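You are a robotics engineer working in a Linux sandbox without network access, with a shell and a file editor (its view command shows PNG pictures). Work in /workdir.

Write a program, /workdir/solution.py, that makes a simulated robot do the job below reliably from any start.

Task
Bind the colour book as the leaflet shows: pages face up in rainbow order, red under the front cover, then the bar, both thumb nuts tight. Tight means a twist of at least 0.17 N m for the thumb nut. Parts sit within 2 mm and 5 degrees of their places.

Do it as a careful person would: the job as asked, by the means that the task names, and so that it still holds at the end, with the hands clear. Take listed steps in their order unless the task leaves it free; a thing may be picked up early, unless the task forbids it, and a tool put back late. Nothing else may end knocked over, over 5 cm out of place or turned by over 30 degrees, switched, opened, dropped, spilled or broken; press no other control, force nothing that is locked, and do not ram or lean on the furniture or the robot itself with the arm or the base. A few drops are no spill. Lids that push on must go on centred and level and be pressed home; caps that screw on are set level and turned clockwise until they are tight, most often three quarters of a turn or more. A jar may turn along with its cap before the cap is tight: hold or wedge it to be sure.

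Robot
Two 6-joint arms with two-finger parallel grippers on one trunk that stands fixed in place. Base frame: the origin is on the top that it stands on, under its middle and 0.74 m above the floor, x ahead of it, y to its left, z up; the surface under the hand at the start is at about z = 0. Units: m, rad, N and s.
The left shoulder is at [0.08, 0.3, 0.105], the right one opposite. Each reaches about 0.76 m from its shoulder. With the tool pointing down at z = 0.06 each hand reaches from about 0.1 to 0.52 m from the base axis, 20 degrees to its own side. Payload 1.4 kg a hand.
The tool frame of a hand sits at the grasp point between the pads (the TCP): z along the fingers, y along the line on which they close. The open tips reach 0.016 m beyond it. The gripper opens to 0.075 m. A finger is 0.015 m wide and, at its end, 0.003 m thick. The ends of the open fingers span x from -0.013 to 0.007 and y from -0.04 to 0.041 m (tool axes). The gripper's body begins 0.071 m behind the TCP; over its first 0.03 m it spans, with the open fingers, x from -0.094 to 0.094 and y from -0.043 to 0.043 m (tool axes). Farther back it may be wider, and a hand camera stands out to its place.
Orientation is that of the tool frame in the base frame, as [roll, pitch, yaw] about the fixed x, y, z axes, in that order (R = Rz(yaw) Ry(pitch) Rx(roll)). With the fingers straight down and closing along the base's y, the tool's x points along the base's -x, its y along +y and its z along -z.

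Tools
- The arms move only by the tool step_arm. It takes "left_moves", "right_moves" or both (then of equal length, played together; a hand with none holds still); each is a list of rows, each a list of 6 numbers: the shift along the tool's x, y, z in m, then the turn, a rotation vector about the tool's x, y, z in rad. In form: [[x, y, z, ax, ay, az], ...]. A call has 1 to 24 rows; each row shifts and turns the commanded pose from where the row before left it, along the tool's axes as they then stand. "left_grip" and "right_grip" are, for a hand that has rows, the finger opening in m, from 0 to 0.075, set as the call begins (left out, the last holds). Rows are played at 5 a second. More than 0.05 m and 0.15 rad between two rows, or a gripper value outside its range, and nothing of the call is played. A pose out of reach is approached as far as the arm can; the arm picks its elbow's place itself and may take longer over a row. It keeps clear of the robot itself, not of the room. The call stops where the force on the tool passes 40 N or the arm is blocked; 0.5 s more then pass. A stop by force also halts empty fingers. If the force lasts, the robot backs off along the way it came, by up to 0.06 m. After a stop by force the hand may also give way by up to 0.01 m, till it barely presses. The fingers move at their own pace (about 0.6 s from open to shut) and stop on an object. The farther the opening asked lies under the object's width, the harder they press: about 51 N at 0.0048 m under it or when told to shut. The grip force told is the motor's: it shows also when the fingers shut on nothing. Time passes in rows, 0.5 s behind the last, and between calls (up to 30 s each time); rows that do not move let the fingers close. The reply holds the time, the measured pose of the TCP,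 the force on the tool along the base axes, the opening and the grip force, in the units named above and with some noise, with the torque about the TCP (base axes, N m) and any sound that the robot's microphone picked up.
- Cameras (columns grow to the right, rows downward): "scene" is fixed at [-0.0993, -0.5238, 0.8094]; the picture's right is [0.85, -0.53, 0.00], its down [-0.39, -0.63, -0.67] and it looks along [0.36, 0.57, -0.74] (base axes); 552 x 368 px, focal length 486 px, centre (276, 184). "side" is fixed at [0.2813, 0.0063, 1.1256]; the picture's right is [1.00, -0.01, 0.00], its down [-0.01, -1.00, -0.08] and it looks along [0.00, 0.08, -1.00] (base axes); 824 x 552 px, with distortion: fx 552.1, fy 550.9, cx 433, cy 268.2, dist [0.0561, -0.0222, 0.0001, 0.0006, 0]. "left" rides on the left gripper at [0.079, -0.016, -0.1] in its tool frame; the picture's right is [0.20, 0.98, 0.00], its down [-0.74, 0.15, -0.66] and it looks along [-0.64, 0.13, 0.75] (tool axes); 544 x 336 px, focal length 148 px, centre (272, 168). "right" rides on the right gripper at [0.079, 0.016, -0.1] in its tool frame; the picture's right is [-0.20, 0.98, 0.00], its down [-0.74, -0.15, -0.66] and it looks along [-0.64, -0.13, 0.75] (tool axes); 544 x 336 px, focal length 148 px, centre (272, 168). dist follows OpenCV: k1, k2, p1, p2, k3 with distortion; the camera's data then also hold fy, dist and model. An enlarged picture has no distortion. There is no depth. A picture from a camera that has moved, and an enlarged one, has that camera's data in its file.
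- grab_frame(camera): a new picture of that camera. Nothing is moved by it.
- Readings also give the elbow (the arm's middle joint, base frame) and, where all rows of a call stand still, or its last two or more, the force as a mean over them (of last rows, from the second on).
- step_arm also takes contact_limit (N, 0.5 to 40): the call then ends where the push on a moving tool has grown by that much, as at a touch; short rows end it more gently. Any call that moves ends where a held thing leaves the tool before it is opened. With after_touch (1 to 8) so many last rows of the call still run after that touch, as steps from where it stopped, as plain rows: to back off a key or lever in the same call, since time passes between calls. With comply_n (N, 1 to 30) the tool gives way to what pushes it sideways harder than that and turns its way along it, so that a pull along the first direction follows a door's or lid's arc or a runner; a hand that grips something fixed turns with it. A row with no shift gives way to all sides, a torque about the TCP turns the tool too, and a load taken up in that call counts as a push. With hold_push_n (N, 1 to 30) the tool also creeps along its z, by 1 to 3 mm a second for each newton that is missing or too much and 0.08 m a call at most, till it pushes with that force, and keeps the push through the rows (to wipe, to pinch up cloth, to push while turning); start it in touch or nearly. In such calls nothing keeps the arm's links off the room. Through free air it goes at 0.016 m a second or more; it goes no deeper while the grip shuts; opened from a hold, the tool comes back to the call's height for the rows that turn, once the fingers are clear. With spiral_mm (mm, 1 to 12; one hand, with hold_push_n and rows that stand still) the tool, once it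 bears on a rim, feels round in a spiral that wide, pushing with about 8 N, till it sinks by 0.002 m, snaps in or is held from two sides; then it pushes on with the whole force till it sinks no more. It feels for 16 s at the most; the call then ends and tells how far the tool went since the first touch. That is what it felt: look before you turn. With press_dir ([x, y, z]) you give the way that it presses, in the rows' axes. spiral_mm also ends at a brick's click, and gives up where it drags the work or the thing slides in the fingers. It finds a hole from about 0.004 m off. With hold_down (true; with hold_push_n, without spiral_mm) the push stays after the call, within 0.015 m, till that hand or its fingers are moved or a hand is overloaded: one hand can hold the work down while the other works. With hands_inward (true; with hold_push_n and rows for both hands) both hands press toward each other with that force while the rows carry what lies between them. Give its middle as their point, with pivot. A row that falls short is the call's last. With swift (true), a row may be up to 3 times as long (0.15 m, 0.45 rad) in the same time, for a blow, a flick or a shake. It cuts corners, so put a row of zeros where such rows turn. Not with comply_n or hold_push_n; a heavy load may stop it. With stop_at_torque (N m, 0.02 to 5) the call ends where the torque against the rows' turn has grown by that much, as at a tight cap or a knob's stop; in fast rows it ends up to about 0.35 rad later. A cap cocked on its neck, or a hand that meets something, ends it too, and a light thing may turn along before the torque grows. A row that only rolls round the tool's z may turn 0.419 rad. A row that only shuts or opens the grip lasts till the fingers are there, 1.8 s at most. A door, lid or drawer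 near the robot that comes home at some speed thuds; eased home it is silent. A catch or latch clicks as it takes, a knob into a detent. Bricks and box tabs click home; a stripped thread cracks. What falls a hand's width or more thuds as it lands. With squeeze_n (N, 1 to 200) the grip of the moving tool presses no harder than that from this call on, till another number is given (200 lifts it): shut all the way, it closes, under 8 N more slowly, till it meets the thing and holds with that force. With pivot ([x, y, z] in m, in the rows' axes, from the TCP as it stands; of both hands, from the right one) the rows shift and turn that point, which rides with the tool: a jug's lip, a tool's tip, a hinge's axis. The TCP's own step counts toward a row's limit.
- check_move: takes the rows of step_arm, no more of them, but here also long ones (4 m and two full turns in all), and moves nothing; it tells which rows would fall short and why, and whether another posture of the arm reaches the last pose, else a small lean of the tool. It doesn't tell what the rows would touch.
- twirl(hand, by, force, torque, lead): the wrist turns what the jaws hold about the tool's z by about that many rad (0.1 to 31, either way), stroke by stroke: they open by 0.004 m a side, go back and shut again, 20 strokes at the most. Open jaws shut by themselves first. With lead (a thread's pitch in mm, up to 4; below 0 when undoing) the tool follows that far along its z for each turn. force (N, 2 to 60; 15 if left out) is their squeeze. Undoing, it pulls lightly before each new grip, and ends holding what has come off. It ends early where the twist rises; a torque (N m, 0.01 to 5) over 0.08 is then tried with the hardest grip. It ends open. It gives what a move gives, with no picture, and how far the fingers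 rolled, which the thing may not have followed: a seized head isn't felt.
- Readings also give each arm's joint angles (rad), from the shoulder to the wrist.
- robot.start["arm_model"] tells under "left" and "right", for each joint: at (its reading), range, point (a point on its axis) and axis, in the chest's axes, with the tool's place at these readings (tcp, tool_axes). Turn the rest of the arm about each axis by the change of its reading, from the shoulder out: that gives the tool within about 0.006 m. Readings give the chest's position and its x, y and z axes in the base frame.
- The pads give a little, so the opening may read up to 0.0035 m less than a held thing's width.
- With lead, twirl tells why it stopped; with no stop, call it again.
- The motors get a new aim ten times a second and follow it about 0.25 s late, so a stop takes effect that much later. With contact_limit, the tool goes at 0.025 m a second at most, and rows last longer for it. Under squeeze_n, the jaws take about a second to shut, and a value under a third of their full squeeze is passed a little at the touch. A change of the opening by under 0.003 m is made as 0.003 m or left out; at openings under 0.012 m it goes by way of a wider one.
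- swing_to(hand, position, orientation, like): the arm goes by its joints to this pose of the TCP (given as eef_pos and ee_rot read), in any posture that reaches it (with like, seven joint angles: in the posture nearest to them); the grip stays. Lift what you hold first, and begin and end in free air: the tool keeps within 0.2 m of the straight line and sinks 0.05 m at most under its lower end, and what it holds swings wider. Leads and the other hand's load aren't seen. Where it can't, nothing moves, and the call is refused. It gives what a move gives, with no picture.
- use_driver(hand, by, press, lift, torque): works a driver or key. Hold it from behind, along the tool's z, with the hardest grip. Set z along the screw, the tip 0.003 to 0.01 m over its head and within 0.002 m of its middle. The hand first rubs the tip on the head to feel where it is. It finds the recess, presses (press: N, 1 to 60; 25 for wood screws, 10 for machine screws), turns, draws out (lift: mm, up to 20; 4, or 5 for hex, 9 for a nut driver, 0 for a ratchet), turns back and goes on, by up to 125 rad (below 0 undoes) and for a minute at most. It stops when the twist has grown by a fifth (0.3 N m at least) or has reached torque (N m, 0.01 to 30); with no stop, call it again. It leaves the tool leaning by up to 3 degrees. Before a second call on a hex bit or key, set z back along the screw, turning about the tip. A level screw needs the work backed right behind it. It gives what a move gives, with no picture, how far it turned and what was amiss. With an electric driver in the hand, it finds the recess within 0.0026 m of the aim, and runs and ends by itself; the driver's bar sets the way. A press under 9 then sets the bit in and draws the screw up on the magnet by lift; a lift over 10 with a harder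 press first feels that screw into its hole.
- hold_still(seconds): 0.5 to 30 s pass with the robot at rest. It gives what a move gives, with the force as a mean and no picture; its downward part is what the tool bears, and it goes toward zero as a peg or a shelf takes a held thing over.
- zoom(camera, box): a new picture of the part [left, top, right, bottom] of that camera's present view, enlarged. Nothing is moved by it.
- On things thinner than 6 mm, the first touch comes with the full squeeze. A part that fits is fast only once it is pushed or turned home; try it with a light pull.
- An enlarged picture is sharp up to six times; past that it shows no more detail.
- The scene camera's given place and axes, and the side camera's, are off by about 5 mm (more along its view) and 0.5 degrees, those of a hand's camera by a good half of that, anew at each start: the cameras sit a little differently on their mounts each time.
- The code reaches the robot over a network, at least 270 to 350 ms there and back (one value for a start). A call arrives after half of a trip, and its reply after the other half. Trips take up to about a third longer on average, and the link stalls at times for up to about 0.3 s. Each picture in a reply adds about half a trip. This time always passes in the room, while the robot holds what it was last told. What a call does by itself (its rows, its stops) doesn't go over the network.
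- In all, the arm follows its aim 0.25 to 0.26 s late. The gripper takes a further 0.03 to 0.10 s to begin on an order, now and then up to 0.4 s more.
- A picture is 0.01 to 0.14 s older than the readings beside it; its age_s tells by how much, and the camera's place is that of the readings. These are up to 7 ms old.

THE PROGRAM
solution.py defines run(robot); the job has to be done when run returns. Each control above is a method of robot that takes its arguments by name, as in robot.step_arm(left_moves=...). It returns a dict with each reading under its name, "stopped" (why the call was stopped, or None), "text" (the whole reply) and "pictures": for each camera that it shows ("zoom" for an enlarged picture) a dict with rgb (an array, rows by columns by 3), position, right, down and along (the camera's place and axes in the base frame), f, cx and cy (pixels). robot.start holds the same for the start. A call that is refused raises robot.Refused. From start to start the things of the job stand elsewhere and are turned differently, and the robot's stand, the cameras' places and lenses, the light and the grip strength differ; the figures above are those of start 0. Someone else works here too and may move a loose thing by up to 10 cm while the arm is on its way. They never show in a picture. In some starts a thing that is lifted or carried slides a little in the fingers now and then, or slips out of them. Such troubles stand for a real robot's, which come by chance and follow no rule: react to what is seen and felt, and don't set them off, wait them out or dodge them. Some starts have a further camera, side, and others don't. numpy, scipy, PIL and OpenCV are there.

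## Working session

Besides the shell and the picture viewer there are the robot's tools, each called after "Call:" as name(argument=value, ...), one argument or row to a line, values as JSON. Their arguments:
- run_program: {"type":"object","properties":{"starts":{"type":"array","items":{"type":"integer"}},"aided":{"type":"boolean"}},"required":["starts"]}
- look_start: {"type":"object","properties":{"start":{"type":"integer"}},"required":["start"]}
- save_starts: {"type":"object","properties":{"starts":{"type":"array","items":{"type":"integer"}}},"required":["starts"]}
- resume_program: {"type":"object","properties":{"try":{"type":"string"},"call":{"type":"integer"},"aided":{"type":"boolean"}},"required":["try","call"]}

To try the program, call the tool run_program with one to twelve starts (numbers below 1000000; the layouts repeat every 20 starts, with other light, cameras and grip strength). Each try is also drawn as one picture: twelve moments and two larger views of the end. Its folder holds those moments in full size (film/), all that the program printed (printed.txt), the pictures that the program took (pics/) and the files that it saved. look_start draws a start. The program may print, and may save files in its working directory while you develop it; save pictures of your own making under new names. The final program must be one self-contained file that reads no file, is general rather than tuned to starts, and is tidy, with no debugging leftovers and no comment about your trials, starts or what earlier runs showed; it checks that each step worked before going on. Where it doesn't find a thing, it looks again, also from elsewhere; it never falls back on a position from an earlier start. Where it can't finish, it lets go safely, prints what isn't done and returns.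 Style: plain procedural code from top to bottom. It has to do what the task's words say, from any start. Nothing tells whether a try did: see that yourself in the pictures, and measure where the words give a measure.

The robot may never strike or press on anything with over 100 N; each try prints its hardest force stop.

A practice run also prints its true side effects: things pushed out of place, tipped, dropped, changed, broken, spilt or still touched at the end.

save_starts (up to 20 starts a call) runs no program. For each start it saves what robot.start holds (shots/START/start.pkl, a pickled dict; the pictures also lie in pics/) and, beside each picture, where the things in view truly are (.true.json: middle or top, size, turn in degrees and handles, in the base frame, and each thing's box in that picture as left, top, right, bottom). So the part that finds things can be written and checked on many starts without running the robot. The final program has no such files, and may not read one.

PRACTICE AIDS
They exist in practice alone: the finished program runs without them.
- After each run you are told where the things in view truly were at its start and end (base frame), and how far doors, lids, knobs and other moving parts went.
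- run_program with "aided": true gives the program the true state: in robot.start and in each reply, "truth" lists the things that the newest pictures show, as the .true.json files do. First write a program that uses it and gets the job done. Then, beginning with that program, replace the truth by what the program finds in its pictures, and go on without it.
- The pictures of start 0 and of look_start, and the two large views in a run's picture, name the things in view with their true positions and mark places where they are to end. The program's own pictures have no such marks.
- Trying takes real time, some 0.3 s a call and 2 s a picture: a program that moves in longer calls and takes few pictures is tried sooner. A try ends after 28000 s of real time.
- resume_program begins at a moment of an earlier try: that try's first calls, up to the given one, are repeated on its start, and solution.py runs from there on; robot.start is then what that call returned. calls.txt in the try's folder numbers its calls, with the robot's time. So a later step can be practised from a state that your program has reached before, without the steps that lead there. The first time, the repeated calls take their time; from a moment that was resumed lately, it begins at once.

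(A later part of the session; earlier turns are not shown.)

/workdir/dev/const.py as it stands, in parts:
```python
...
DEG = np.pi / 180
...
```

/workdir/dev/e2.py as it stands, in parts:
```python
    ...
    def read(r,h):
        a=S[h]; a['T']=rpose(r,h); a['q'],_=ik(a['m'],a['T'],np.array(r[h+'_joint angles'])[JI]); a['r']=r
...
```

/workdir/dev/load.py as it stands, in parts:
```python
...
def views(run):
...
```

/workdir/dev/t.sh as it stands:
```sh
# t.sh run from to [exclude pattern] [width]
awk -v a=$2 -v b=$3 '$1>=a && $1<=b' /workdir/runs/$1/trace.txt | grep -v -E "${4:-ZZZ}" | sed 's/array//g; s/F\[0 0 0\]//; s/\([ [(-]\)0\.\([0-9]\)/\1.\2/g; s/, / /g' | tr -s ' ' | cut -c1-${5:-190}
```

```bash
cd /workdir && grep -n "STATE" runs/052_start68/trace.txt; sh dev/t.sh 052_start68 640 800 "set_aim" 200
```

```text
299:  91   122  STATE ('add_layer', 'pink page')
400: 148   199  STATE ('add_layer', 'purple page')
520: 228   325  STATE ('add_layer', 'blue page')
634: 301   441  STATE ('add_layer', 'green page')
749: 373   537  STATE ('add_layer', 'yellow page')
884: 448   638  STATE ('add_layer', 'orange page')
991: 510   742  STATE ('add_layer', 'red page')
1078: 554   804  STATE ('add_layer', 'front cover')
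1201: 625   919  STATE ('add_layer', 'bar')
 640 955 measure_posts v640 (300.4 77.1 6.0 y-87.6 t0.0) [1.5 1.5 0. 0. 0. 0. ] [0] = posts[(300.1 75.9 6.0 y-87.6 t0.0) [.98 .0] n[18 0]] 
 640 955 tip_through_hole = (300.1 75.9 6.0 y-87.6 t0.0) M [-.4 -.9 2.1 -.5 -.9 2.2]
 642 958 measure_posts v642 (300.1 75.9 6.0 y-87.6 t0.0) [1.5 1.5 0. 0. 0. 0. ] [0] = posts[(300.3 75.7 6.0 y-87.6 t0.0) [.98 .0] n[19 0]] 
 642 958 tip_through_hole = (300.3 75.7 6.0 y-87.6 t0.0) M [-.1 -.6 2.2 -.3 -.7 2.3]
 644 960 measure_posts v644 (300.3 75.7 6.0 y-87.6 t0.0) [1.5 1.5 0. 0. 0. 0. ] [0] = posts[(300.5 75.7 6.0 y-87.6 t0.0) [.98 .0] n[19 0]] 
 644 960 tip_through_hole = (300.5 75.7 6.0 y-87.6 t0.0) M [.6 .1 2.7 .4 .1 2.4]
 646 962 measure_posts v646 (300.5 75.7 6.0 y-87.6 t0.0) [1.5 1.5 0. 0. 0. 0. ] [0] = posts[(300.0 76.3 6.0 y-87.6 t0.0) [.98 .0] n[19 0]] 
 646 962 tip_through_hole = (300.0 76.3 6.0 y-87.6 t0.0) M [.6 .1 2.8 .4 .1 2.2]
 648 964 measure_posts v648 (300.0 76.3 6.0 y-87.6 t0.0) [1.5 1.5 0. 0. 0. 0. ] [0] = posts[(299.9 76.3 6.0 y-87.6 t0.0) [.98 .0] n[19 0]] 
 648 964 tip_through_hole = (299.9 76.3 6.0 y-87.6 t0.0) M [.6 .1 2.8 .4 .1 2.2]
 650 966 measure_posts v650 (299.9 76.3 6.0 y-87.6 t0.0) [1.5 1.5 0. 0. 0. 0. ] [0] = posts[(299.9 76.3 6.0 y-87.6 t0.0) [.98 .0] n[19 0]] 
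 650 966 tip_through_hole = (299.9 76.3 6.0 y-87.6 t0.0) M [.6 .1 2.8 .4 .1 2.2]
 652 969 measure_posts v652 (299.9 76.3 6.0 y-87.6 t0.0) [1.5 1.5 0. 0. 0. 0. ] [0] = posts[(300.0 76.0 6.0 y-87.6 t0.0) [.98 .0] n[19 0]] 
 652 969 tip_through_hole = (300.0 76.0 6.0 y-87.6 t0.0) M [.6 .1 2.6 .4 .1 2.1]
 654 971 measure_posts v654 (300.0 76.0 6.0 y-87.6 t0.0) [1.5 1.5 0. 0. 0. 0. ] [0] = posts[(300.6 76.0 6.0 y-87.6 t0.0) [.98 .0] n[19 0]] 
 654 971 tip_through_hole = (300.6 76.0 6.0 y-87.6 t0.0) M [ .5 -.1 2.4 .3 -.1 2.1]
 656 976 lower_shoulder L .0069 = True z [45.1 43. ] F[-4.4 2.9 1.3]
 657 976 measure v657 bar (318.3 77.7 51.9 y-87.7 t1.4) [ 3. 3. 2. 30. 30. 30.] = fit[bar (318.3 77.7 51.8 y-87.8 t1.6) s[.79 .92 .99] h0.25 hs0.97 c(31 .69 .59)] 
 657 976 check_load L = v657 (-1.4 .2 -7.9 y-.1 t1.9) w17.3 z [44.9 42.6] 
 657 976 < pass_rim = (300.6 76.0 6.0 y-87.6 t0.0) 
 657 976 > pass_rim L (300.5 77.2 6.0 y-87.8 t0.0) .0110 .0022 6
 658 978 move L (318.6 76.6 56.5 y92.3 t178.1) = True (([ .3 -0. -.2 -1.4 .9 -1.3]) ([ 5.9 -6.1 1.8]))
 659 978 measure v659 bar (318.8 78.0 48.2 y-87.8 t0.2) [ 3. 3. 2. 30. 30. 30.] = fit[bar (318.6 78.0 48.5 y-87.9 t0.0) s[.62 .9 .99] h0.11 hs0.81 c(33 .71 .56)] 
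 659 978 check_load L = v659 (-1.4 .0 -7.6 y-.2 t2.1) w17.3 z [40.5 40.5] 
 659 978 measure_posts v659 (300.6 77.3 6.0 y-87.9 t0.0) [ .8 .8 .2 2. 2. 10. ] = posts[(300.2 76.5 6.0 y-87.6 t0.0) [.75 .52] n[36 24]] 
 659 978 tips_in_holes = (300.2 76.5 6.0 y-87.6 t0.0) M [ .6 .8 -8.5 .2 .8 -8.5]
 661 980 measure v661 bar (318.6 77.3 48.3 y-87.8 t0.1) [ 3. 3. 2. 30. 30. 30.] = fit[bar (318.7 77.5 48.4 y-87.7 t1.0) s[.79 .87 .92] h0.15 hs0.79 c(32 .70 .57)] 
 661 980 check_load L = v661 (-1.6 .1 -7.5 y-.1 t3.0) w17.3 z [40.3 40.5] 
 661 980 measure_posts v661 (300.9 76.8 6.0 y-87.7 t0.0) [ .8 .8 .2 2. 2. 10. ] = posts[(300.3 76.0 6.0 y-87.5 t0.0) [.79 .6] n[36 24]] 
 661 980 tips_in_holes = (300.3 76.0 6.0 y-87.5 t0.0) M [ .7 .6 -8.7 .4 .6 -8.5]
 663 982 measure v663 bar (318.7 77.4 48.3 y-87.7 t0.9) [ 3. 3. 2. 30. 30. 30.] = fit[bar (318.8 77.1 47.9 y-87.6 t0.5) s[.79 .92 .98] h0.14 hs0.78 c(32 .71 .60)] 
 663 982 check_load L = v663 (-1.4 .2 -7.9 y-.1 t2.5) w17.3 z [39.7 40. ] 
 663 982 measure_posts v663 (300.9 76.3 6.0 y-87.6 t0.0) [ .8 .8 .2 2. 2. 10. ] = posts[(300.4 76.0 6.0 y-87.4 t0.0) [.74 .59] n[36 24]] 
 663 982 tips_in_holes = (300.4 76.0 6.0 y-87.4 t0.0) M [ .7 .3 -9.2 .4 .2 -9. ]
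 665 985 measure v665 bar (317.8 77.3 48.1 y-87.5 t0.4) [ 3. 3. 2. 30. 30. 30.] = fit[bar (317.7 77.3 48.7 y-87.5 t0.5) s[.9 .93 .98] h0.15 hs0.85 c(33 .72 .56)] 
 665 985 check_load L = v665 (-1.4 .0 -7.3 y-.0 t2.5) w17.3 z [41. 40.4] 
 665 985 measure_posts v665 (299.7 76.6 6.0 y-87.5 t0.0) [ .8 .8 .2 2. 2. 10. ] = posts[(299.6 76.6 6.0 y-87.7 t0.0) [.72 .58] n[36 24]] 
 665 985 tips_in_holes = (299.6 76.6 6.0 y-87.7 t0.0) M [-0. .1 -8. .3 .1 -8.6]
 667 987 measure v667 bar (317.8 76.8 48.5 y-87.5 t0.4) [ 3. 3. 2. 30. 30. 30.] = fit[bar (317.8 76.8 48.4 y-87.6 t0.2) s[.71 .92 .97] h0.19 hs0.80 c(33 .72 .54)] 
 667 987 check_load L = v667 (-1.4 .0 -7.5 y-.1 t2.4) w17.3 z [40.5 40.4] 
 667 987 measure_posts v667 (299.9 76.1 6.0 y-87.6 t0.0) [ .8 .8 .2 2. 2. 10. ] = posts[(300.4 76.0 6.0 y-87.0 t0.0) [.69 .51] n[36 24]] 
 667 987 tips_in_holes = (300.4 76.0 6.0 y-87.0 t0.0) M [-.1 -.1 -8.5 -1. -.2 -8.6]
 669 989 measure v669 bar (318.5 76.0 48.1 y-87.5 t0.3) [ 3. 3. 2. 30. 30. 30.] = fit[bar (318.7 76.0 47.6 y-87.5 t1.1) s[.9 .91 .97] h0.12 hs0.88 c(32 .70 .56)] 
 669 989 check_load L = v669 (-1.4 .2 -8.0 y-.1 t3.0) w17.3 z [39.2 40.1] 
 669 989 measure_posts v669 (300.8 75.2 6.0 y-87.5 t0.0) [ .8 .8 .2 2. 2. 10. ] = posts[(300.5 75.9 6.0 y-87.3 t0.0) [.66 .48] n[36 24]] 
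 669 989 tips_in_holes = (300.5 75.9 6.0 y-87.3 t0.0) M [ .5 -.8 -9.8 .1 -.8 -8.9]
 671 991 measure v671 bar (318.3 76.2 48.1 y-87.3 t1.1) [ 3. 3. 2. 30. 30. 30.] = fit[bar (318.2 76.1 48.3 y-87.2 t1.8) s[.92 .96 .97] h0.11 hs0.75 c(32 .71 .54)] 
 671 991 check_load L = v671 (-1.3 .1 -7.8 y-.0 t3.8) w17.3 z [40. 40.6] 
 671 991 measure_posts v671 (300.5 75.2 6.0 y-87.2 t0.0) [ .8 .8 .2 2. 2. 10. ] = posts[(300.5 75.9 5.9 y-87.2 t0.0) [.63 .45] n[36 24]] 
 671 991 tips_in_holes = (300.5 75.9 6.0 y-87.2 t0.0) M [ 0. -.7 -9. -0. -.7 -8.4]
 673 994 measure v673 bar (318.1 75.8 48.0 y-87.4 t1.8) [ 3. 3. 2. 30. 30. 30.] = fit[bar (318.1 75.8 48.0 y-87.4 t1.6) s[.84 .92 .97] h0.12 hs0.76 c(32 .71 .56)] 
 673 994 check_load L = v673 (-1.3 .1 -7.8 y-.0 t3.6) w17.3 z [39.9 40.2] 
 673 994 measure_posts v673 (300.4 74.9 6.0 y-87.4 t0.0) [ .8 .8 .2 2. 2. 10. ] = posts[(300.2 75.6 6.0 y-87.4 t0.0) [.74 .58] n[36 24]] 
 673 994 tips_in_holes = (300.2 75.6 6.0 y-87.4 t0.0) M [ 0. -.7 -9.1 .2 -.7 -8.7]
 675 998 lower_shoulder L .0068 = True z [36.4 36.3] F[-4.4 3.3 2.7]
 676 998 measure v676 bar (317.9 75.9 44.0 y-87.3 t1.1) [ 3. 3. 2. 30. 30. 30.] = fit[bar (317.9 75.7 44.2 y-87.4 t2.3) s[.9 .93 .97] h0.06 hs0.70 c(32 .72 .59)] 
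 676 998 check_load L = v676 (-1.2 .0 -7.5 y-.0 t4.1) w17.3 z [38. 34.5] 
 677 1000 move L (318.7 75.5 56.2 y92.7 t175.9) = True (([ .5 1.1 -1.9 6. .1 1.1]) ([ 6.6 -8.1 2.3]))
 678 1000 measure v678 bar (318.6 77.5 46.1 y-87.3 t0.4) [ 3. 3. 2. 30. 30. 30.] = fit[bar (318.5 78.1 46.8 y-87.3 t1.1) s[.84 .87 .92] h0.09 hs0.71 c(33 .74 .57)] 
 678 1000 check_load L = v678 (-1.7 -.0 -6.8 y-.0 t3.5) w17.3 z [39.3 38.2] 
 678 1000 measure_posts v678 (300.4 77.3 6.0 y-87.3 t0.0) [ .8 .8 .2 2. 2. 10. ] = posts[(301.0 76.3 6.1 y-87.2 t0.0) [.55 .46] n[36 24]] 
 678 1000 tips_in_holes = (301.0 76.3 6.0 y-87.2 t0.0) M [ -.6 1. -9.7 -.7 1. -10.8]
 680 1003 measure v680 bar (318.6 78.2 46.9 y-87.3 t1.1) [ 3. 3. 2. 30. 30. 30.] = fit[bar (318.8 77.6 45.9 y-87.3 t0.2) s[.94 .97 .98] h0.11 hs0.86 c(33 .73 .63)] 
 680 1003 check_load L = v680 (-1.2 .2 -7.8 y-.1 t3.7) w17.3 z [38. 37.8] 
 680 1003 measure_posts v680 (300.8 76.8 6.0 y-87.3 t0.0) [ .8 .8 .2 2. 2. 10. ] = posts[(301.0 76.3 6.1 y-87.4 t0.0) [.55 .76] n[36 24]] 
 680 1003 tips_in_holes = (301.0 76.4 6.0 y-87.4 t0.0) M [ -.3 .5 -10.9 -.1 .5 -11.2]
 682 1005 measure v682 bar (319.0 77.5 47.5 y-87.3 t0.1) [ 3. 3. 2. 30. 30. 30.] = fit[bar (319.0 77.5 47.3 y-87.4 t0.2) s[.92 .96 .98] h0.11 hs0.70 c(32 .73 .61)] 
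 682 1005 check_load L = v682 (-1.2 .2 -8.0 y-.1 t3.9) w17.3 z [39.3 39.3] 
 682 1005 measure_posts v682 (301.0 76.7 6.0 y-87.4 t0.0) [ .8 .8 .2 2. 2. 10. ] = posts[(300.7 76.6 6.0 y-87.7 t0.0) [.8 .45] n[36 24]] 
 682 1005 tips_in_holes = (300.7 76.6 6.0 y-87.7 t0.0) M [ 0. .2 -9.7 .6 .2 -9.6]
 684 1007 measure v684 bar (318.4 77.9 47.1 y-87.4 t0.1) [ 3. 3. 2. 30. 30. 30.] = fit[bar (318.4 77.9 47.3 y-87.4 t0.2) s[.92 .96 .98] h0.10 hs0.73 c(33 .73 .60)] 
 684 1007 check_load L = v684 (-1.2 .2 -7.9 y-.1 t3.7) w17.3 z [39.4 39.1] 
 684 1007 measure_posts v684 (300.4 77.1 6.0 y-87.4 t0.0) [ .8 .8 .2 2. 2. 10. ] = posts[(300.4 76.7 6.0 y-87.4 t0.0) [.71 .53] n[36 24]] 
 684 1007 tips_in_holes = (300.4 76.7 6.0 y-87.4 t0.0) M [-0. .3 -9.6 -.1 .3 -9.8]
 686 1012 lower_shoulder L .0059 = True z [37.9 36.9] F[-3.3 1.9 3.7]
 687 1012 measure v687 bar (318.5 77.6 44.9 y-87.4 t0.8) [ 3. 3. 2. 30. 30. 30.] = fit[bar (318.5 78.1 45.6 y-87.4 t1.8) s[.87 .93 .96] h0.07 hs0.72 c(33 .74 .57)] 
 687 1012 check_load L = v687 (-1.7 .1 -7.2 y0.0 t3.3) w17.3 z [38.6 36.6] 
 688 1014 move L (318.6 76.2 56.3 y92.7 t176.7) = True (([ .8 .9 -2.6 2.5 9.5 3.2]) ([ 8.6 -6.1 1. ]))
 689 1014 measure v689 bar (319.0 78.5 46.1 y-87.2 t0.6) [ 3. 3. 2. 30. 30. 30.] = fit[bar (319.1 77.9 45.3 y-87.2 t0.3) s[.91 .94 .98] h0.10 hs0.76 c(32 .77 .59)] 
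 689 1014 check_load L = v689 (-1.1 .3 -8.1 y-.0 t3.3) w17.3 z [37.2 37.3] 
 689 1014 measure_posts v689 (301.1 77.1 6.3 y-87.2 t0.0) [ .8 .8 .2 2. 2. 10. ] = posts[(300.6 76.6 6.3 y-87.2 t0.0) [.62 .56] n[36 24]] 
 689 1014 tips_in_holes = (300.6 76.6 6.3 y-87.2 t0.0) M [ .5 .4 -12.1 .4 .4 -11.9]
 691 1016 measure v691 bar (318.8 78.5 45.4 y-87.1 t0.5) [ 3. 3. 2. 30. 30. 30.] = fit[bar (318.8 78.5 45.2 y-87.2 t0.6) s[.94 .97 .98] h0.12 hs0.79 c(33 .76 .60)] 
 691 1016 check_load L = v691 (-1.1 .3 -8.2 y-.1 t4.2) w17.3 z [37.2 37.3] 
 691 1016 measure_posts v691 (300.9 77.6 6.3 y-87.2 t0.0) [ .8 .8 .2 2. 2. 10. ] = posts[(300.3 77.2 6.4 y-87.2 t0.0) [.74 .54] n[40 28]] 
 691 1016 tips_in_holes = (300.3 77.2 6.3 y-87.2 t0.0) M [ .6 .4 -12.1 .7 .4 -12. ]
 693 1018 measure v693 bar (319.6 77.8 49.2 y-87.2 t1.3) [ 3. 3. 2. 30. 30. 30.] = fit[bar (319.5 77.8 49.6 y-87.2 t1.0) s[.83 .9 .96] h0.27 hs0.96 c(33 .77 .57)] 
 693 1018 check_load L = v693 (-1.1 .1 -7.9 y-.1 t3.7) w17.3 z [40.9 42.3] 
 693 1018 measure_posts v693 (301.6 76.8 6.3 y-87.2 t0.0) [ .8 .8 .2 2. 2. 10. ] = posts[(301.0 77.1 6.3 y-87.0 t0.0) [.77 .73] n[36 24]] 
 693 1018 tips_in_holes = (301.0 77.1 6.3 y-87.0 t0.0) M [ .8 -.4 -8.4 .5 -.4 -7. ]
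 695 1021 measure v695 bar (320.0 78.4 49.3 y-87.3 t0.9) [ 3. 3. 2. 30. 30. 30.] = fit[bar (320.0 78.5 49.4 y-87.3 t1.0) s[.85 .97 .97] h0.26 hs0.97 c(33 .76 .62)] 
 695 1021 check_load L = v695 (-1.1 .1 -7.8 y-.1 t3.9) w17.3 z [41. 41.8] 
 695 1021 measure_posts v695 (302.1 77.5 6.3 y-87.3 t0.0) [ .8 .8 .2 2. 2. 10. ] = posts[(301.4 77.8 6.3 y-87.1 t0.0) [.72 .68] n[36 24]] 
 695 1021 tips_in_holes = (301.4 77.8 6.3 y-87.1 t0.0) M [ .8 -.3 -8.3 .6 -.3 -7.5]
 697 1023 measure v697 bar (319.8 78.6 49.4 y-87.0 t1.0) [ 3. 3. 2. 30. 30. 30.] = fit[bar (319.9 78.6 49.3 y-87.0 t0.7) s[.81 .9 .96] h0.27 hs0.96 c(33 .76 .56)] 
 697 1023 check_load L = v697 (-1.1 .2 -7.9 y-.1 t3.5) w17.3 z [40.8 41.8] 
 697 1023 measure_posts v697 (302.0 77.5 6.3 y-87.0 t0.0) [ .8 .8 .2 2. 2. 10. ] = posts[(301.4 77.9 6.3 y-87.0 t0.0) [.69 .63] n[36 24]] 
 697 1023 tips_in_holes = (301.4 77.9 6.3 y-87.0 t0.0) M [ .6 -.4 -8.4 .6 -.4 -7.5]
 699 1025 measure v699 bar (319.7 78.3 49.2 y-87.2 t0.7) [ 3. 3. 2. 30. 30. 30.] = fit[bar (319.7 78.3 49.3 y-87.1 t0.9) s[.82 .91 .97] h0.27 hs0.97 c(33 .75 .65)] 
 699 1025 check_load L = v699 (-1.1 .1 -7.8 y-.1 t3.8) w17.3 z [40.9 41.7] 
 699 1025 measure_posts v699 (301.8 77.4 6.3 y-87.1 t0.0) [ .8 .8 .2 2. 2. 10. ] = posts[(301.3 77.7 6.3 y-87.1 t0.0) [.66 .69] n[36 24]] 
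 699 1025 tips_in_holes = (301.3 77.7 6.3 y-87.1 t0.0) M [ .6 -.3 -8.4 .6 -.3 -7.5]
 701 1028 measure v701 bar (319.9 78.5 49.3 y-87.1 t0.9) [ 3. 3. 2. 30. 30. 30.] = fit[bar (319.9 78.5 49.3 y-87.1 t1.1) s[.81 .96 .97] h0.27 hs0.96 c(33 .76 .58)] 
 701 1028 check_load L = v701 (-1.1 .1 -7.8 y-.1 t4.0) w17.3 z [40.9 41.7] 
 701 1028 measure_posts v701 (302.1 77.6 6.3 y-87.1 t0.0) [ .8 .8 .2 2. 2. 10. ] = posts[(301.4 77.9 6.3 y-87.1 t0.0) [.75 .66] n[36 24]] 
 701 1028 tips_in_holes = (301.4 77.9 6.3 y-87.1 t0.0) M [ .6 -.4 -8.4 .6 -.3 -7.6]
 703 1030 measure v703 bar (319.1 77.7 49.3 y-87.1 t1.1) [ 3. 3. 2. 30. 30. 30.] = fit[bar (319.1 77.7 49.2 y-87.1 t0.7) s[.88 .9 .96] h0.27 hs0.95 c(33 .76 .55)] 
 703 1030 check_load L = v703 (-1.1 .2 -7.9 y-.1 t3.5) w17.3 z [40.6 41.7] 
 703 1030 measure_posts v703 (301.2 76.7 6.3 y-87.1 t0.0) [ .8 .8 .2 2. 2. 10. ] = posts[(301.0 77.4 6.3 y-87.1 t0.0) [.66 .74] n[36 24]] 
 703 1030 tips_in_holes = (301.0 77.5 6.3 y-87.1 t0.0) M [ .2 -.8 -8.7 .2 -.8 -7.5]
 705 1034 lower_shoulder L .0080 = True z [36.8 36.8] F[-6. 4.8 2.8]
 706 1034 measure v706 bar (319.2 79.1 44.6 y-87.0 t0.3) [ 3. 3. 2. 30. 30. 30.] = fit[bar (319.3 78.9 44.0 y-87.1 t0.9) s[.73 .93 .96] h0.07 hs0.58 c(33 .78 .61)] 
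 706 1034 check_load L = v706 (-1.0 .4 -8.5 y-.2 t4.0) w17.3 z [36.7 35.3] 
 707 1034 measure v707 bar (319.3 79.0 43.9 y-87.1 t0.9) [ 3. 3. 2. 30. 30. 30.] = fit[bar (319.2 79.0 44.0 y-87.1 t1.0) s[.78 .93 .95] h0.13 hs0.60 c(33 .79 .56)] 
 707 1034 check_load L = v707 (-1.1 .4 -8.5 y-.2 t4.1) w17.3 z [36.8 35.1] 
 707 1034 measure_posts v707 (301.2 78.2 6.3 y-87.1 t0.0) [ .8 .8 .2 2. 2. 10. ] = posts[(301.4 78.4 6.3 y-87.1 t0.0) [.7 .73] n[42 30]] 
 707 1034 tips_in_holes = (301.4 78.4 6.3 y-87.1 t0.0) M [ -.1 -.2 -12.4 -.2 -.2 -14.1]
 709 1037 measure v709 bar (319.4 78.7 44.4 y-87.2 t0.9) [ 3. 3. 2. 30. 30. 30.] = fit[bar (319.4 78.7 44.5 y-87.1 t1.0) s[.85 .94 .96] h0.07 hs0.63 c(32 .78 .61)] 
 709 1037 check_load L = v709 (-1.1 .4 -8.4 y-.1 t4.3) w17.3 z [37.4 35.6] 
 709 1037 measure_posts v709 (301.4 77.9 6.3 y-87.1 t0.0) [ .8 .8 .2 2. 2. 10. ] = posts[(301.6 77.9 6.4 y-86.9 t0.0) [.72 .54] n[40 28]] 
 709 1037 tips_in_holes = (301.5 77.9 6.3 y-86.9 t0.0) M [ 0. -0. -11.9 -.3 -0. -13.6]
 711 1039 measure v711 bar (320.3 78.0 51.6 y-87.1 t0.9) [ 3. 3. 2. 30. 30. 30.] = fit[bar (320.2 78.0 52.2 y-87.0 t1.1) s[.85 .9 .95] h0.44 hs0.88 c(33 .74 .59)] 
 711 1039 check_load L = v711 (-1.0 .3 -7.9 y0.0 t4.7) w17.3 z [44.7 43.7] 
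 711 1039 measure_posts v711 (302.4 77.2 6.3 y-87.0 t0.0) [ .8 .8 .2 2. 2. 10. ] = posts[(301.8 77.7 6.3 y-87.2 t0.0) [.6 .17] n[36 24]] 
 711 1039 tips_in_holes = (301.7 77.7 6.3 y-87.2 t0.0) M [ .5 -.5 -4.6 .8 -.4 -5.6]
 713 1042 measure v713 bar (320.4 77.8 51.7 y-86.8 t0.9) [ 3. 3. 2. 30. 30. 30.] = fit[bar (320.3 77.8 51.8 y-86.8 t1.0) s[.85 .9 .96] h0.44 hs0.88 c(33 .74 .62)] 
 713 1042 check_load L = v713 (-1.0 .3 -7.8 y0.0 t4.7) w17.3 z [44.2 43.3] 
 713 1042 measure_posts v713 (302.5 76.9 6.3 y-86.8 t0.0) [ .8 .8 .2 2. 2. 10. ] = posts[(302.3 77.4 6.3 y-86.5 t0.0) [.6 .11] n[36 24]] 
 713 1042 tips_in_holes = (302.3 77.4 6.3 y-86.5 t0.0) M [ .5 -.6 -5.1 -.1 -.7 -5.9]
 715 1044 measure v715 bar (320.3 77.6 48.7 y-86.9 t1.0) [ 3. 3. 2. 30. 30. 30.] = fit[bar (320.1 77.5 48.7 y-87.0 t1.1) s[.91 .91 .96] h0.13 hs0.93 c(32 .78 .64)] 
< truncated lines 140-147 >
....0 48.9 y-86.6 t1.2) s[.85 .85 .96] h0.13 hs0.93 c(32 .78 .60)] 
 719 1048 check_load L = v719 (-1.0 .3 -7.8 y-.0 t4.8) w17.3 z [41.4 40.4] 
 719 1048 measure_posts v719 (303.0 77.0 6.3 y-86.6 t0.0) [ .8 .8 .2 2. 2. 10. ] = posts[(303.0 77.3 6.3 y-86.4 t0.0) [.72 .41] n[36 24]] 
 719 1048 tips_in_holes = (303.0 77.3 6.3 y-86.4 t0.0) M [ .2 -.4 -7.8 -.1 -.4 -8.9]
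 721 1051 measure v721 bar (321.0 78.2 48.9 y-86.6 t1.3) [ 3. 3. 2. 30. 30. 30.] = fit[bar (321.0 78.2 49.1 y-86.6 t1.2) s[.84 .85 .96] h0.17 hs0.94 c(32 .74 .62)] 
 721 1051 check_load L = v721 (-1.1 .2 -7.6 y0.0 t4.7) w17.3 z [41.9 40.4] 
 721 1051 measure_posts v721 (303.1 77.3 6.3 y-86.6 t0.0) [ .8 .8 .2 2. 2. 10. ] = posts[(302.6 77.3 6.3 y-86.7 t0.0) [.64 .59] n[36 24]] 
 721 1051 tips_in_holes = (302.6 77.3 6.3 y-86.7 t0.0) M [ .4 -0. -7.4 .7 0. -8.9]
 723 1055 lower_shoulder L .0081 = True z [40.1 38.3] F[-4.3 3.2 5. ]
 724 1055 measure v724 bar (320.7 78.5 46.9 y-86.6 t1.3) [ 3. 3. 2. 30. 30. 30.] = fit[bar (320.7 78.5 47.0 y-86.6 t1.5) s[.85 .93 .98] h0.10 hs0.92 c(32 .77 .61)] 
 724 1055 check_load L = v724 (-1.1 .1 -7.5 y0.0 t5.0) w17.3 z [40. 38.] 
 725 1058 move L (320.9 77.8 57.3 y93.5 t175.0) = True (([-1.2 -.2 -1.8 .5 7. 1.3]) ([-.2 -3.2 -2.6]))
 726 1058 measure v726 bar (319.1 78.4 47.4 y-86.6 t0.5) [ 3. 3. 2. 30. 30. 30.] = fit[bar (319.3 78.4 46.9 y-86.6 t0.7) s[.84 .97 .97] h0.10 hs0.84 c(32 .75 .65)] 
 726 1058 check_load L = v726 (-1.1 .3 -8.0 y0.0 t4.6) w17.3 z [38.7 39.1] 
 726 1058 measure_posts v726 (301.2 77.2 7.0 y-86.6 t0.0) [ .8 .8 .2 2. 2. 10. ] = posts[(301.1 77.1 7.0 y-86.9 t0.0) [.57 .81] n[36 24]] 
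 726 1058 tips_in_holes = (301.1 77.1 7.0 y-86.9 t0.0) M [ -.1 .2 -11.3 .5 .3 -10.9]
 728 1060 measure v728 bar (319.5 77.7 47.0 y-86.7 t0.5) [ 3. 3. 2. 30. 30. 30.] = fit[bar (319.5 77.7 47.0 y-86.7 t0.7) s[.88 .91 .97] h0.10 hs0.80 c(32 .75 .62)] 
 728 1060 check_load L = v728 (-1.1 .4 -8.0 y0.0 t4.4) w17.3 z [38.7 39.2] 
 728 1060 measure_posts v728 (301.4 76.6 7.0 y-86.7 t0.0) [ .8 .8 .2 2. 2. 10. ] = posts[(301.2 76.5 7.0 y-87.0 t0.0) [.6 .85] n[36 24]] 
 728 1060 tips_in_holes = (301.2 76.5 7.0 y-87.0 t0.0) M [ -.1 .2 -11.3 .5 .3 -10.8]
 730 1062 measure v730 bar (320.0 77.9 47.8 y-86.6 t0.8) [ 3. 3. 2. 30. 30. 30.] = fit[bar (320.0 78.0 48.0 y-86.6 t0.6) s[.95 .97 .97] h0.15 hs0.79 c(32 .76 .61)] 
 730 1062 check_load L = v730 (-1.1 .3 -7.7 y0.0 t4.7) w17.3 z [39.6 40.5] 
 730 1062 measure_posts v730 (302.0 76.8 7.0 y-86.6 t0.0) [ .8 .8 .2 2. 2. 10. ] = posts[(302.0 76.6 7.0 y-86.4 t0.0) [.71 .72] n[36 24]] 
 730 1062 tips_in_holes = (302.0 76.6 7.0 y-86.4 t0.0) M [ .1 .2 -10.4 -.2 .1 -9.5]
 732 1064 measure v732 bar (320.1 77.5 50.2 y-86.6 t0.9) [ 3. 3. 2. 30. 30. 30.] = fit[bar (320.0 77.4 50.2 y-86.7 t0.9) s[.87 .96 .97] h0.18 hs0.97 c(32 .75 .62)] 
 732 1064 check_load L = v732 (-1.0 .2 -7.8 y-.1 t4.4) w17.3 z [41.5 42.8] 
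 732 1064 measure_posts v732 (302.0 76.2 7.0 y-86.7 t0.0) [ .8 .8 .2 2. 2. 10. ] = posts[(301.5 76.6 7.0 y-86.9 t0.0) [.8 .7] n[36 24]] 
 732 1064 tips_in_holes = (301.5 76.6 7.0 y-86.9 t0.0) M [ .3 -.4 -8.5 .7 -.3 -7.2]
 734 1067 measure v734 bar (319.3 77.8 49.8 y-86.7 t0.8) [ 3. 3. 2. 30. 30. 30.] = fit[bar (319.3 77.8 49.8 y-86.7 t0.5) s[.89 .91 .96] h0.19 hs0.97 c(32 .76 .58)] 
 734 1067 check_load L = v734 (-1.0 .2 -7.7 y-.0 t4.8) w17.3 z [41.4 42.3] 
 734 1067 measure_posts v734 (301.3 76.7 7.0 y-86.7 t0.0) [ .8 .8 .2 2. 2. 10. ] = posts[(300.7 77.2 6.9 y-87.1 t0.0) [.77 .69] n[36 24]] 
 734 1067 tips_in_holes = (300.7 77.2 7.0 y-87.1 t0.0) M [ .3 -.4 -8.6 1. -.4 -7.7]
 736 1069 measure v736 bar (318.9 77.7 50.0 y-87.1 t0.7) [ 3. 3. 2. 30. 30. 30.] = fit[bar (318.9 77.7 50.0 y-87.0 t0.7) s[.87 .96 .97] h0.17 hs0.97 c(32 .76 .61)] 
 736 1069 check_load L = v736 (-1.0 .3 -7.8 y0.1 t5.1) w17.3 z [41.5 42.5] 
 736 1069 measure_posts v736 (301.0 76.7 7.0 y-87.0 t0.0) [ .8 .8 .2 2. 2. 10. ] = posts[(300.6 77.4 6.9 y-87.1 t0.0) [.8 .72] n[36 24]] 
 736 1069 tips_in_holes = (300.6 77.4 7.0 y-87.1 t0.0) M [ .3 -.7 -8.5 .4 -.7 -7.5]
 738 1071 measure v738 bar (318.9 77.6 50.0 y-87.0 t0.7) [ 3. 3. 2. 30. 30. 30.] = fit[bar (319.0 77.6 49.9 y-86.9 t0.8) s[.9 .96 .97] h0.17 hs0.90 c(32 .75 .65)] 
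 738 1071 check_load L = v738 (-1.1 .4 -7.8 y0.1 t4.8) w17.3 z [41.2 42.6] 
 738 1071 measure_posts v738 (301.0 76.5 7.0 y-86.9 t0.0) [ .8 .8 .2 2. 2. 10. ] = posts[(300.7 77.3 6.9 y-86.9 t0.0) [.69 .74] n[36 24]] 
 738 1071 tips_in_holes = (300.7 77.3 7.0 y-86.9 t0.0) M [ .3 -.8 -8.8 .2 -.8 -7.4]
 740 1074 measure v740 bar (319.0 78.1 49.9 y-86.9 t0.7) [ 3. 3. 2. 30. 30. 30.] = fit[bar (319.0 78.1 49.9 y-87.0 t0.9) s[.81 .9 .95] h0.18 hs0.90 c(32 .76 .57)] 
 740 1074 check_load L = v740 (-1.0 .4 -7.9 y0.1 t4.5) w17.3 z [41.3 42.4] 
 740 1074 measure_posts v740 (300.9 77.1 7.0 y-87.0 t0.0) [ .8 .8 .2 2. 2. 10. ] = posts[(301.0 77.7 7.0 y-86.7 t0.0) [.77 .62] n[36 24]] 
 740 1074 tips_in_holes = (301.0 77.7 7.0 y-86.7 t0.0) M [ .1 -.7 -8.7 -.3 -.7 -7.6]
 742 1078 lower_shoulder L .0079 = True z [37.4 38. ] F[-4.9 4.4 3.2]
 743 1078 measure v743 bar (319.3 77.5 45.7 y-87.0 t1.0) [ 3. 3. 2. 30. 30. 30.] = fit[bar (319.2 77.5 45.7 y-87.2 t1.3) s[.79 .94 .96] h0.17 hs0.76 c(32 .76 .59)] 
 743 1078 check_load L = v743 (-1.1 .2 -7.9 y-.2 t4.1) w17.3 z [37.2 38.1] 
 744 1081 move L (319.2 78.0 57.2 y93.6 t175.9) = True (([ .4 -.4 -2.4 -4.3 5.8 -3. ]) ([ 7.7 -7.4 1.2]))
 745 1081 measure v745 bar (319.2 78.6 46.8 y-86.8 t0.4) [ 3. 3. 2. 30. 30. 30.] = fit[bar (319.2 78.6 46.8 y-86.8 t0.1) s[.91 .95 .98] h0.11 hs0.77 c(32 .75 .63)] 
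 745 1081 check_load L = v745 (-1.1 .2 -7.9 y-.2 t4.5) w17.3 z [38.7 38.8] 
 745 1081 measure_posts v745 (301.3 77.5 6.6 y-86.8 t0.0) [ .8 .8 .2 2. 2. 10. ] = posts[(301.3 77.1 6.7 y-86.8 t0.0) [.6 .75] n[36 24]] 
 745 1081 tips_in_holes = (301.3 77.2 6.6 y-86.8 t0.0) M [ -0. .4 -10.8 0. .4 -10.8]
 747 1083 measure v747 bar (319.6 78.9 46.6 y-86.7 t0.2) [ 3. 3. 2. 30. 30. 30.] = fit[bar (319.7 79.0 46.7 y-86.7 t0.5) s[.84 .94 .97] h0.12 hs0.75 c(33 .75 .57)] 
 747 1083 check_load L = v747 (-1.1 .2 -7.9 y-.2 t4.2) w17.3 z [38.5 38.9] 
 747 1083 measure_posts v747 (301.6 77.9 6.6 y-86.7 t0.0) [ .8 .8 .2 2. 2. 10. ] = posts[(301.7 77.6 6.7 y-86.8 t0.0) [.57 .73] n[36 24]] 
 747 1083 tips_in_holes = (301.7 77.7 6.6 y-86.8 t0.0) M [ -.2 .3 -11. .1 .3 -10.7]
 749 1085 measure v749 bar (319.6 78.2 48.7 y-86.7 t0.5) [ 3. 3. 2. 30. 30. 30.] = fit[bar (319.6 78.3 49.1 y-86.6 t0.9) s[.9 .91 .96] h0.20 hs0.95 c(32 .75 .60)] 
 749 1085 check_load L = v749 (-1.1 .2 -7.6 y-.1 t3.9) w17.3 z [40.9 41.2] 
 749 1085 measure_posts v749 (301.5 77.2 6.6 y-86.6 t0.0) [ .8 .8 .2 2. 2. 10. ] = posts[(301.8 77.1 6.6 y-86.2 t0.0) [.8 .32] n[36 24]] 
 749 1085 tips_in_holes = (301.8 77.1 6.6 y-86.2 t0.0) M [ .1 -0. -8.7 -.7 -.1 -8.3]
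 751 1088 measure v751 bar (319.6 78.8 48.9 y-86.4 t0.9) [ 3. 3. 2. 30. 30. 30.] = fit[bar (319.7 78.7 48.7 y-86.4 t1.1) s[.91 .91 .96] h0.17 hs0.94 c(32 .75 .62)] 
 751 1088 check_load L = v751 (-1.0 .3 -7.8 y-.1 t3.7) w17.3 z [40.5 40.9] 
 751 1088 measure_posts v751 (301.6 77.5 6.6 y-86.4 t0.0) [ .8 .8 .2 2. 2. 10. ] = posts[(302.1 77.9 6.6 y-85.6 t0.0) [.72 .48] n[36 24]] 
 751 1088 tips_in_holes = (302.1 77.9 6.6 y-85.6 t0.0) M [ .2 -.6 -9.1 -1.2 -.7 -8.7]
 753 1090 measure v753 bar (319.6 78.2 48.6 y-85.8 t1.0) [ 3. 3. 2. 30. 30. 30.] = fit[bar (319.6 78.2 48.5 y-85.8 t0.2) s[.87 .96 .96] h0.16 hs0.93 c(32 .78 .57)] 
 753 1090 check_load L = v753 (-1.0 .2 -7.8 y-.1 t4.3) w17.3 z [40.3 40.7] 
 753 1090 measure_posts v753 (301.6 76.9 6.6 y-85.8 t0.0) [ .8 .8 .2 2. 2. 10. ] = posts[(301.9 77.4 6.6 y-85.8 t0.0) [.8 .5] n[36 24]] 
 753 1090 tips_in_holes = (301.8 77.5 6.6 y-85.8 t0.0) M [-.1 -.6 -9.2 -.3 -.6 -8.9]
 755 1092 measure v755 bar (320.0 78.1 48.5 y-85.9 t0.2) [ 3. 3. 2. 30. 30. 30.] = fit[bar (320.0 78.1 48.5 y-85.9 t0.3) s[.94 .96 .96] h0.15 hs0.93 c(32 .78 .57)] 
 755 1092 check_load L = v755 (-1.1 .2 -7.8 y-.1 t4.0) w17.3 z [40.3 40.7] 
 755 1092 measure_posts v755 (302.0 76.8 6.6 y-85.9 t0.0) [ .8 .8 .2 2. 2. 10. ] = posts[(302.0 77.3 6.6 y-85.8 t0.0) [.77 .42] n[36 24]] 
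 755 1092 tips_in_holes = (302.0 77.3 6.6 y-85.8 t0.0) M [ .1 -.5 -9.2 -.1 -.6 -8.8]
 757 1094 measure v757 bar (320.2 78.3 48.6 y-85.9 t0.3) [ 3. 3. 2. 30. 30. 30.] = fit[bar (320.1 78.3 48.6 y-85.9 t0.5) s[.91 .92 .95] h0.14 hs0.92 c(32 .78 .55)] 
 757 1094 check_load L = v757 (-1.0 .2 -7.8 y-.1 t4.5) w17.3 z [40.4 40.7] 
 757 1094 measure_posts v757 (302.2 76.9 6.6 y-85.9 t0.0) [ .8 .8 .2 2. 2. 10. ] = posts[(302.0 77.4 6.6 y-85.7 t0.0) [.74 .45] n[36 24]] 
 757 1094 tips_in_holes = (302.0 77.4 6.6 y-85.7 t0.0) M [ .4 -.5 -9.1 .1 -.6 -8.8]
 759 1097 measure v759 bar (321.1 78.6 48.6 y-85.7 t0.7) [ 3. 3. 2. 30. 30. 30.] = fit[bar (321.1 78.7 48.6 y-85.6 t0.4) s[.9 .9 .96] h0.16 hs0.93 c(32 .77 .58)] 
 759 1097 check_load L = v759 (-1.1 .2 -7.7 y-.1 t4.3) w17.3 z [40.5 40.8] 
 759 1097 measure_posts v759 (303.2 77.3 6.6 y-85.6 t0.0) [ .8 .8 .2 2. 2. 10. ] = posts[(303.4 77.6 6.6 y-84.8 t0.0) [.77 .5] n[36 24]] 
 759 1097 tips_in_holes = (303.4 77.6 6.6 y-84.8 t0.0) M [ .5 -.6 -9.1 -.9 -.7 -8.8]
 761 1099 measure v761 bar (322.0 78.1 48.4 y-84.9 t0.8) [ 3. 3. 2. 30. 30. 30.] = fit[bar (322.1 78.1 48.3 y-84.8 t1.0) s[.91 .93 .96] h0.17 hs0.94 c(32 .73 .61)] 
 761 1099 check_load L = v761 (-1.1 .3 -7.8 y-.1 t4.5) w17.3 z [40.1 40.4] 
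 761 1099 measure_posts v761 (304.3 76.5 6.6 y-84.8 t0.0) [ .8 .8 .2 2. 2. 10. ] = posts[(303.7 77.1 6.6 y-84.6 t0.0) [.69 .48] n[36 24]] 
 761 1099 tips_in_holes = (303.7 77.2 6.6 y-84.6 t0.0) M [ .7 -.8 -9.4 .4 -.8 -9.1]
 763 1104 lower_shoulder L .0064 = True z [36.8 36.1] F[-5.8 4.6 2.2]
 764 1104 measure v764 bar (321.0 78.7 44.1 y-84.9 t0.6) [ 3. 3. 2. 30. 30. 30.] = fit[bar (321.1 78.7 43.6 y-85.0 t1.0) s[.86 .93 .96] h0.07 hs0.56 c(32 .77 .63)] 
 764 1104 check_load L = v764 (-1.1 .4 -8.2 y-.1 t4.8) w17.3 z [36.5 34.8] 
 764 1104 < pass_rim = None 
 764 1104 < slide_on = False 
 764 1104 > back_off L bar
 765 1106 move L (321.3 78.0 80.0 y95.3 t176.1) = True (([ 0. .2 -3.6 3.6 6.3 -1.2]) ([ 2.6 -1.7 -3.5]))
 766 1107 < back_off = None 
 766 1107 > sight_posts L 
 767 1110 travel L (258.5 73.8 77.3 y92.7 t175.2) (273.5 74.5 69.3 y92.7 t175.2) = True [-.3 1.1 -.8 -.3 -3.6 .2]
 768 1110 measure v768 bar (272.8 76.4 60.0 y-87.5 t0.3) [ 3. 3. 2. 30. 30. 30.] = fit[bar (272.6 76.5 60.8 y-87.5 t1.6) s[.87 .88 .98] h0.35 hs0.98 c(32 .75 .61)] 
 768 1110 check_load L = v768 (-1.1 .1 -7.4 y-.1 t4.4) w17.3 z [53.3 52.3] 
 768 1110 measure_posts v768 (300.3 76.1 6.0 y-87.6 t0.0) [2.5 2.5 .8 3. 3. 5. ] = posts[(301.1 76.3 5.9 y-87.6 t0.0) [.99 .0] n[52 0]] 
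 768 1110 < sight_posts = True 
 768 1110 > slide_on L 
 768 1110 > pass_rim L (301.1 76.3 6.6 y-87.6 t0.0) 0 .0022 2
 769 1114 move L (319.3 76.4 67.8 y92.5 t175.6) = True (([-.4 -1.9 .8 -1. 3.3 -.4]) ([-8.8 5.5 -3.1]))
 770 1114 measure_posts v770 (301.1 76.3 6.6 y-87.6 t0.0) [1.5 1.5 0. 0. 0. 0. ] [0] = posts[(301.1 76.3 6.6 y-87.6 t0.0) [.0 .0] n[4 0]] 
 770 1114 tip_through_hole = (301.1 76.3 6.6 y-87.6 t0.0) M [-.8 -1.7 3.5 -.8 -1.7 3.3]
 772 1116 measure_posts v772 (301.1 76.3 6.6 y-87.6 t0.0) [1.5 1.5 0. 0. 0. 0. ] [0] = posts[(301.3 75.9 6.6 y-87.6 t0.0) [.0 .0] n[3 0]] 
 772 1116 tip_through_hole = (301.1 76.3 6.6 y-87.6 t0.0) M [-.1 -2.1 3.4 -0. -2.1 3.4]
 774 1119 measure_posts v774 (301.1 76.3 6.6 y-87.6 t0.0) [1.5 1.5 0. 0. 0. 0. ] [0] = posts[(300.8 76.3 6.6 y-87.6 t0.0) [.97 .0] n[9 0]] 
 774 1119 tip_through_hole = (300.8 76.3 6.6 y-87.6 t0.0) M [ 1.2 -.2 4.2 1.2 -.2 3.2]
 776 1121 measure_posts v776 (300.8 76.3 6.6 y-87.6 t0.0) [1.5 1.5 0. 0. 0. 0. ] [0] = posts[(301.2 76.4 6.6 y-87.6 t0.0) [.98 .0] n[10 0]] 
 776 1121 tip_through_hole = (301.2 76.4 6.6 y-87.6 t0.0) M [1. 0. 4.5 1.1 .1 3.4]
 778 1123 measure_posts v778 (301.2 76.4 6.6 y-87.6 t0.0) [1.5 1.5 0. 0. 0. 0. ] [0] = posts[(301.2 76.4 6.6 y-87.6 t0.0) [.97 .0] n[14 0]] 
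 778 1123 tip_through_hole = (301.2 76.4 6.6 y-87.6 t0.0) M [.6 .4 4.5 .7 .4 3.3]
 780 1125 measure_posts v780 (301.2 76.4 6.6 y-87.6 t0.0) [1.5 1.5 0. 0. 0. 0. ] [0] = posts[(301.3 75.7 6.6 y-87.6 t0.0) [.98 .0] n[13 0]] 
 780 1125 tip_through_hole = (301.3 75.7 6.6 y-87.6 t0.0) M [.6 .4 4.4 .6 .4 3.4]
 782 1128 measure_posts v782 (301.3 75.7 6.6 y-87.6 t0.0) [1.5 1.5 0. 0. 0. 0. ] [0] = posts[(301.3 75.9 6.6 y-87.6 t0.0) [.98 .0] n[13 0]] 
 782 1128 tip_through_hole = (301.3 75.9 6.6 y-87.6 t0.0) M [ .2 -0. 4.3 .2 -0. 3.5]
 784 1132 lower_shoulder L .0088 = True z [50.2 48.5] F[-3.5 2.6 3.4]
 785 1132 measure v785 bar (319.6 77.2 57.3 y-87.6 t1.1) [ 3. 3. 2. 30. 30. 30.] = fit[bar (319.7 77.1 57.1 y-87.5 t0.9) s[.91 .96 .96] h0.39 hs0.94 c(32 .72 .60)] 
 785 1132 check_load L = v785 (-1.1 .2 -7.7 y0.0 t4.1) w17.3 z [49.3 48.9] 
 786 1132 measure_posts v786 (301.3 75.9 6.4 y-87.6 t0.0) [1.5 1.5 0. 0. 0. 0. ] [0] = posts[(301.8 76.4 6.4 y-87.6 t0.0) [.98 .0] n[22 0]] 
 786 1132 tip_through_hole = (301.8 76.4 6.4 y-87.6 t0.0) M [-0. .1 -.1 .1 .1 -.5]
 788 1135 measure_posts v788 (301.8 76.4 6.4 y-87.6 t0.0) [1.5 1.5 0. 0. 0. 0. ] [0] = posts[(302.0 76.2 6.4 y-87.6 t0.0) [.98 .0] n[23 0]] 
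 788 1135 tip_through_hole = (302.0 76.2 6.4 y-87.6 t0.0) M [-.1 .2 .3 .2 .2 .1]
 790 1137 measure_posts v790 (302.0 76.2 6.4 y-87.6 t0.0) [1.5 1.5 0. 0. 0. 0. ] [0] = posts[(301.6 76.2 6.4 y-87.6 t0.0) [.98 .0] n[22 0]] 
 790 1137 tip_through_hole = (301.6 76.2 6.4 y-87.6 t0.0) M [-.1 .3 .5 .1 .3 .2]
 792 1139 measure_posts v792 (301.6 76.2 6.4 y-87.6 t0.0) [1.5 1.5 0. 0. 0. 0. ] [0] = posts[(301.6 76.3 6.4 y-87.6 t0.0) [.98 .0] n[17 0]] 
 792 1139 tip_through_hole = (301.6 76.3 6.4 y-87.6 t0.0) M [ .2 -0. 3. .4 -0. 3.3]
 794 1144 lower_shoulder L .0078 = True z [49.2 48.9] F[-6.2 5.5 2.5]
 795 1144 measure v795 bar (319.6 77.1 56.7 y-87.5 t0.8) [ 3. 3. 2. 30. 30. 30.] = fit[bar (319.6 77.2 56.6 y-87.4 t1.0) s[.91 .94 .97] h0.37 hs0.94 c(32 .71 .63)] 
 795 1144 check_load L = v795 (-1.1 .3 -7.7 y0.1 t4.0) w17.3 z [48.6 48.7] 
 795 1144 < pass_rim = None 
 795 1144 < slide_on = False 
 795 1144 > back_off L bar
 796 1146 move L (319.6 76.5 80.0 y92.6 t176.6) = True (([ .2 .5 -1.3 3.1 3.8 -.5]) ([-1.1 1. -4.5]))
 797 1148 < back_off = None 
 797 1148 > sight_posts L 
 798 1150 travel L (259.3 73.8 77.3 y92.4 t176.0) (274.3 74.5 69.3 y92.4 t176.0) = True [ 0. 1.5 -1.1 2.7 2.7 -.9]
 799 1150 measure v799 bar (274.2 77.0 60.3 y-87.6 t0.3) [ 3. 3. 2. 30. 30. 30.] = fit[bar (274.1 77.0 60.5 y-87.7 t1.1) s[.88 .98 .98] h0.32 hs0.94 c(33 .74 .58)] 
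 799 1150 check_load L = v799 (-1.2 .1 -7.6 y-.0 t3.4) w17.3 z [52.6 52.3] 
 799 1150 measure_posts v799 (301.1 76.3 6.6 y-87.6 t0.0) [2.5 2.5 .8 3. 3. 5. ] = posts[(301.1 76.3 6.4 y-87.6 t0.0) [.98 .0] n[52 0]] 
 799 1150 < sight_posts = True 
 799 1150 > slide_on L 
 799 1150 > pass_rim L (301.1 76.3 6.0 y-87.6 t0.0) 0 .0022 2
 800 1154 move L (319.3 76.3 67.4 y92.5 t176.6) = True (([ .6 -.1 1. -3.5 -1.9 -.3]) ([-7.7 6.4 -2.2]))
```

```bash
cd /workdir && cat > /tmp/r.py <<'E'
exec(open('/workdir/dev/load.py').read())
import os
for run in sorted(r for r in os.listdir('runs') if r.startswith('052')):
    V=views(run); R={}
    for i in sorted(V):
        l=V[i]['load']
        if l: 
            T=l['pose']; R.setdefault(l['kind'],[]).append((np.arctan(T[1,2]/T[2,2])/DEG,np.arctan(T[0,2]/T[2,2])/DEG))
    print(run[-2:],' '.join('%s roll %.1f [%.1f %.1f] pitch [%.1f %.1f]|'%(k[:4],np.median(np.array(v)[:,0]),*np.percentile(np.array(v)[:,0],[3,97]),*np.percentile(np.array(v)[:,1],[3,97])) for k,v in R.items() if k!='front cover'))
E
python3 /tmp/r.py
```

```text
60 page roll 0.1 [-1.7 0.6] pitch [-1.0 0.2]| bar roll 1.0 [-0.3 2.8] pitch [0.2 1.4]| nut roll 0.0 [-0.5 0.5] pitch [-0.1 0.8]|
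61 page roll 0.1 [-0.3 0.4] pitch [-0.5 4.9]| bar roll 2.2 [0.1 2.9] pitch [-0.6 0.3]| nut roll 0.0 [-0.1 0.3] pitch [-0.4 0.5]|
63 page roll 0.0 [-1.0 0.6] pitch [-1.1 0.2]| bar roll 1.7 [0.1 2.7] pitch [-1.1 -0.1]| nut roll -0.1 [-0.2 1.6] pitch [-0.1 0.6]|
66 page roll 0.0 [-0.8 0.4] pitch [2.7 5.2]| bar roll 0.6 [0.1 0.8] pitch [3.7 4.9]| nut roll -0.0 [-0.2 0.0] pitch [-0.1 0.9]|
68 page roll 0.0 [-1.2 0.4] pitch [-1.9 0.3]| bar roll 2.2 [0.7 3.6] pitch [-12.1 4.0]|
69 page roll 0.0 [-0.3 0.4] pitch [-1.6 0.2]| bar roll 1.2 [0.0 2.0] pitch [-0.7 0.2]| nut roll 0.1 [-0.0 0.6] pitch [-0.1 0.4]|
70 page roll -0.0 [-1.5 0.5] pitch [-1.4 1.7]| bar roll 1.6 [0.5 2.7] pitch [-0.8 -0.0]| nut roll 0.0 [-0.2 0.4] pitch [-0.2 0.5]|
71 page roll -0.0 [-0.4 0.2] pitch [-0.5 0.3]| bar roll 6.1 [0.2 7.5] pitch [-3.4 0.2]| nut roll 0.0 [-0.3 0.2] pitch [-0.5 0.5]|
73 page roll -0.1 [-0.7 0.3] pitch [-1.5 0.3]| bar roll 1.5 [0.1 3.6] pitch [-0.1 0.4]| nut roll 0.0 [-0.2 0.8] pitch [-0.2 2.0]|
74 page roll 0.2 [-0.3 0.7] pitch [-1.1 5.2]| bar roll 2.0 [0.3 2.9] pitch [-0.9 -0.0]| nut roll 0.0 [-0.0 0.3] pitch [-0.0 2.2]|
76 page roll 0.1 [-1.1 0.4] pitch [-1.5 0.4]| bar roll -1.4 [-1.7 -0.2] pitch [-0.8 0.2]| nut roll 0.0 [-0.4 0.1] pitch [-0.6 -0.0]|
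79 page roll 0.0 [-0.5 0.5] pitch [-1.5 0.2]| bar roll 0.1 [-0.1 1.7] pitch [-1.6 -0.2]| nut roll 0.0 [-0.2 0.1] pitch [-2.2 0.7]|
```

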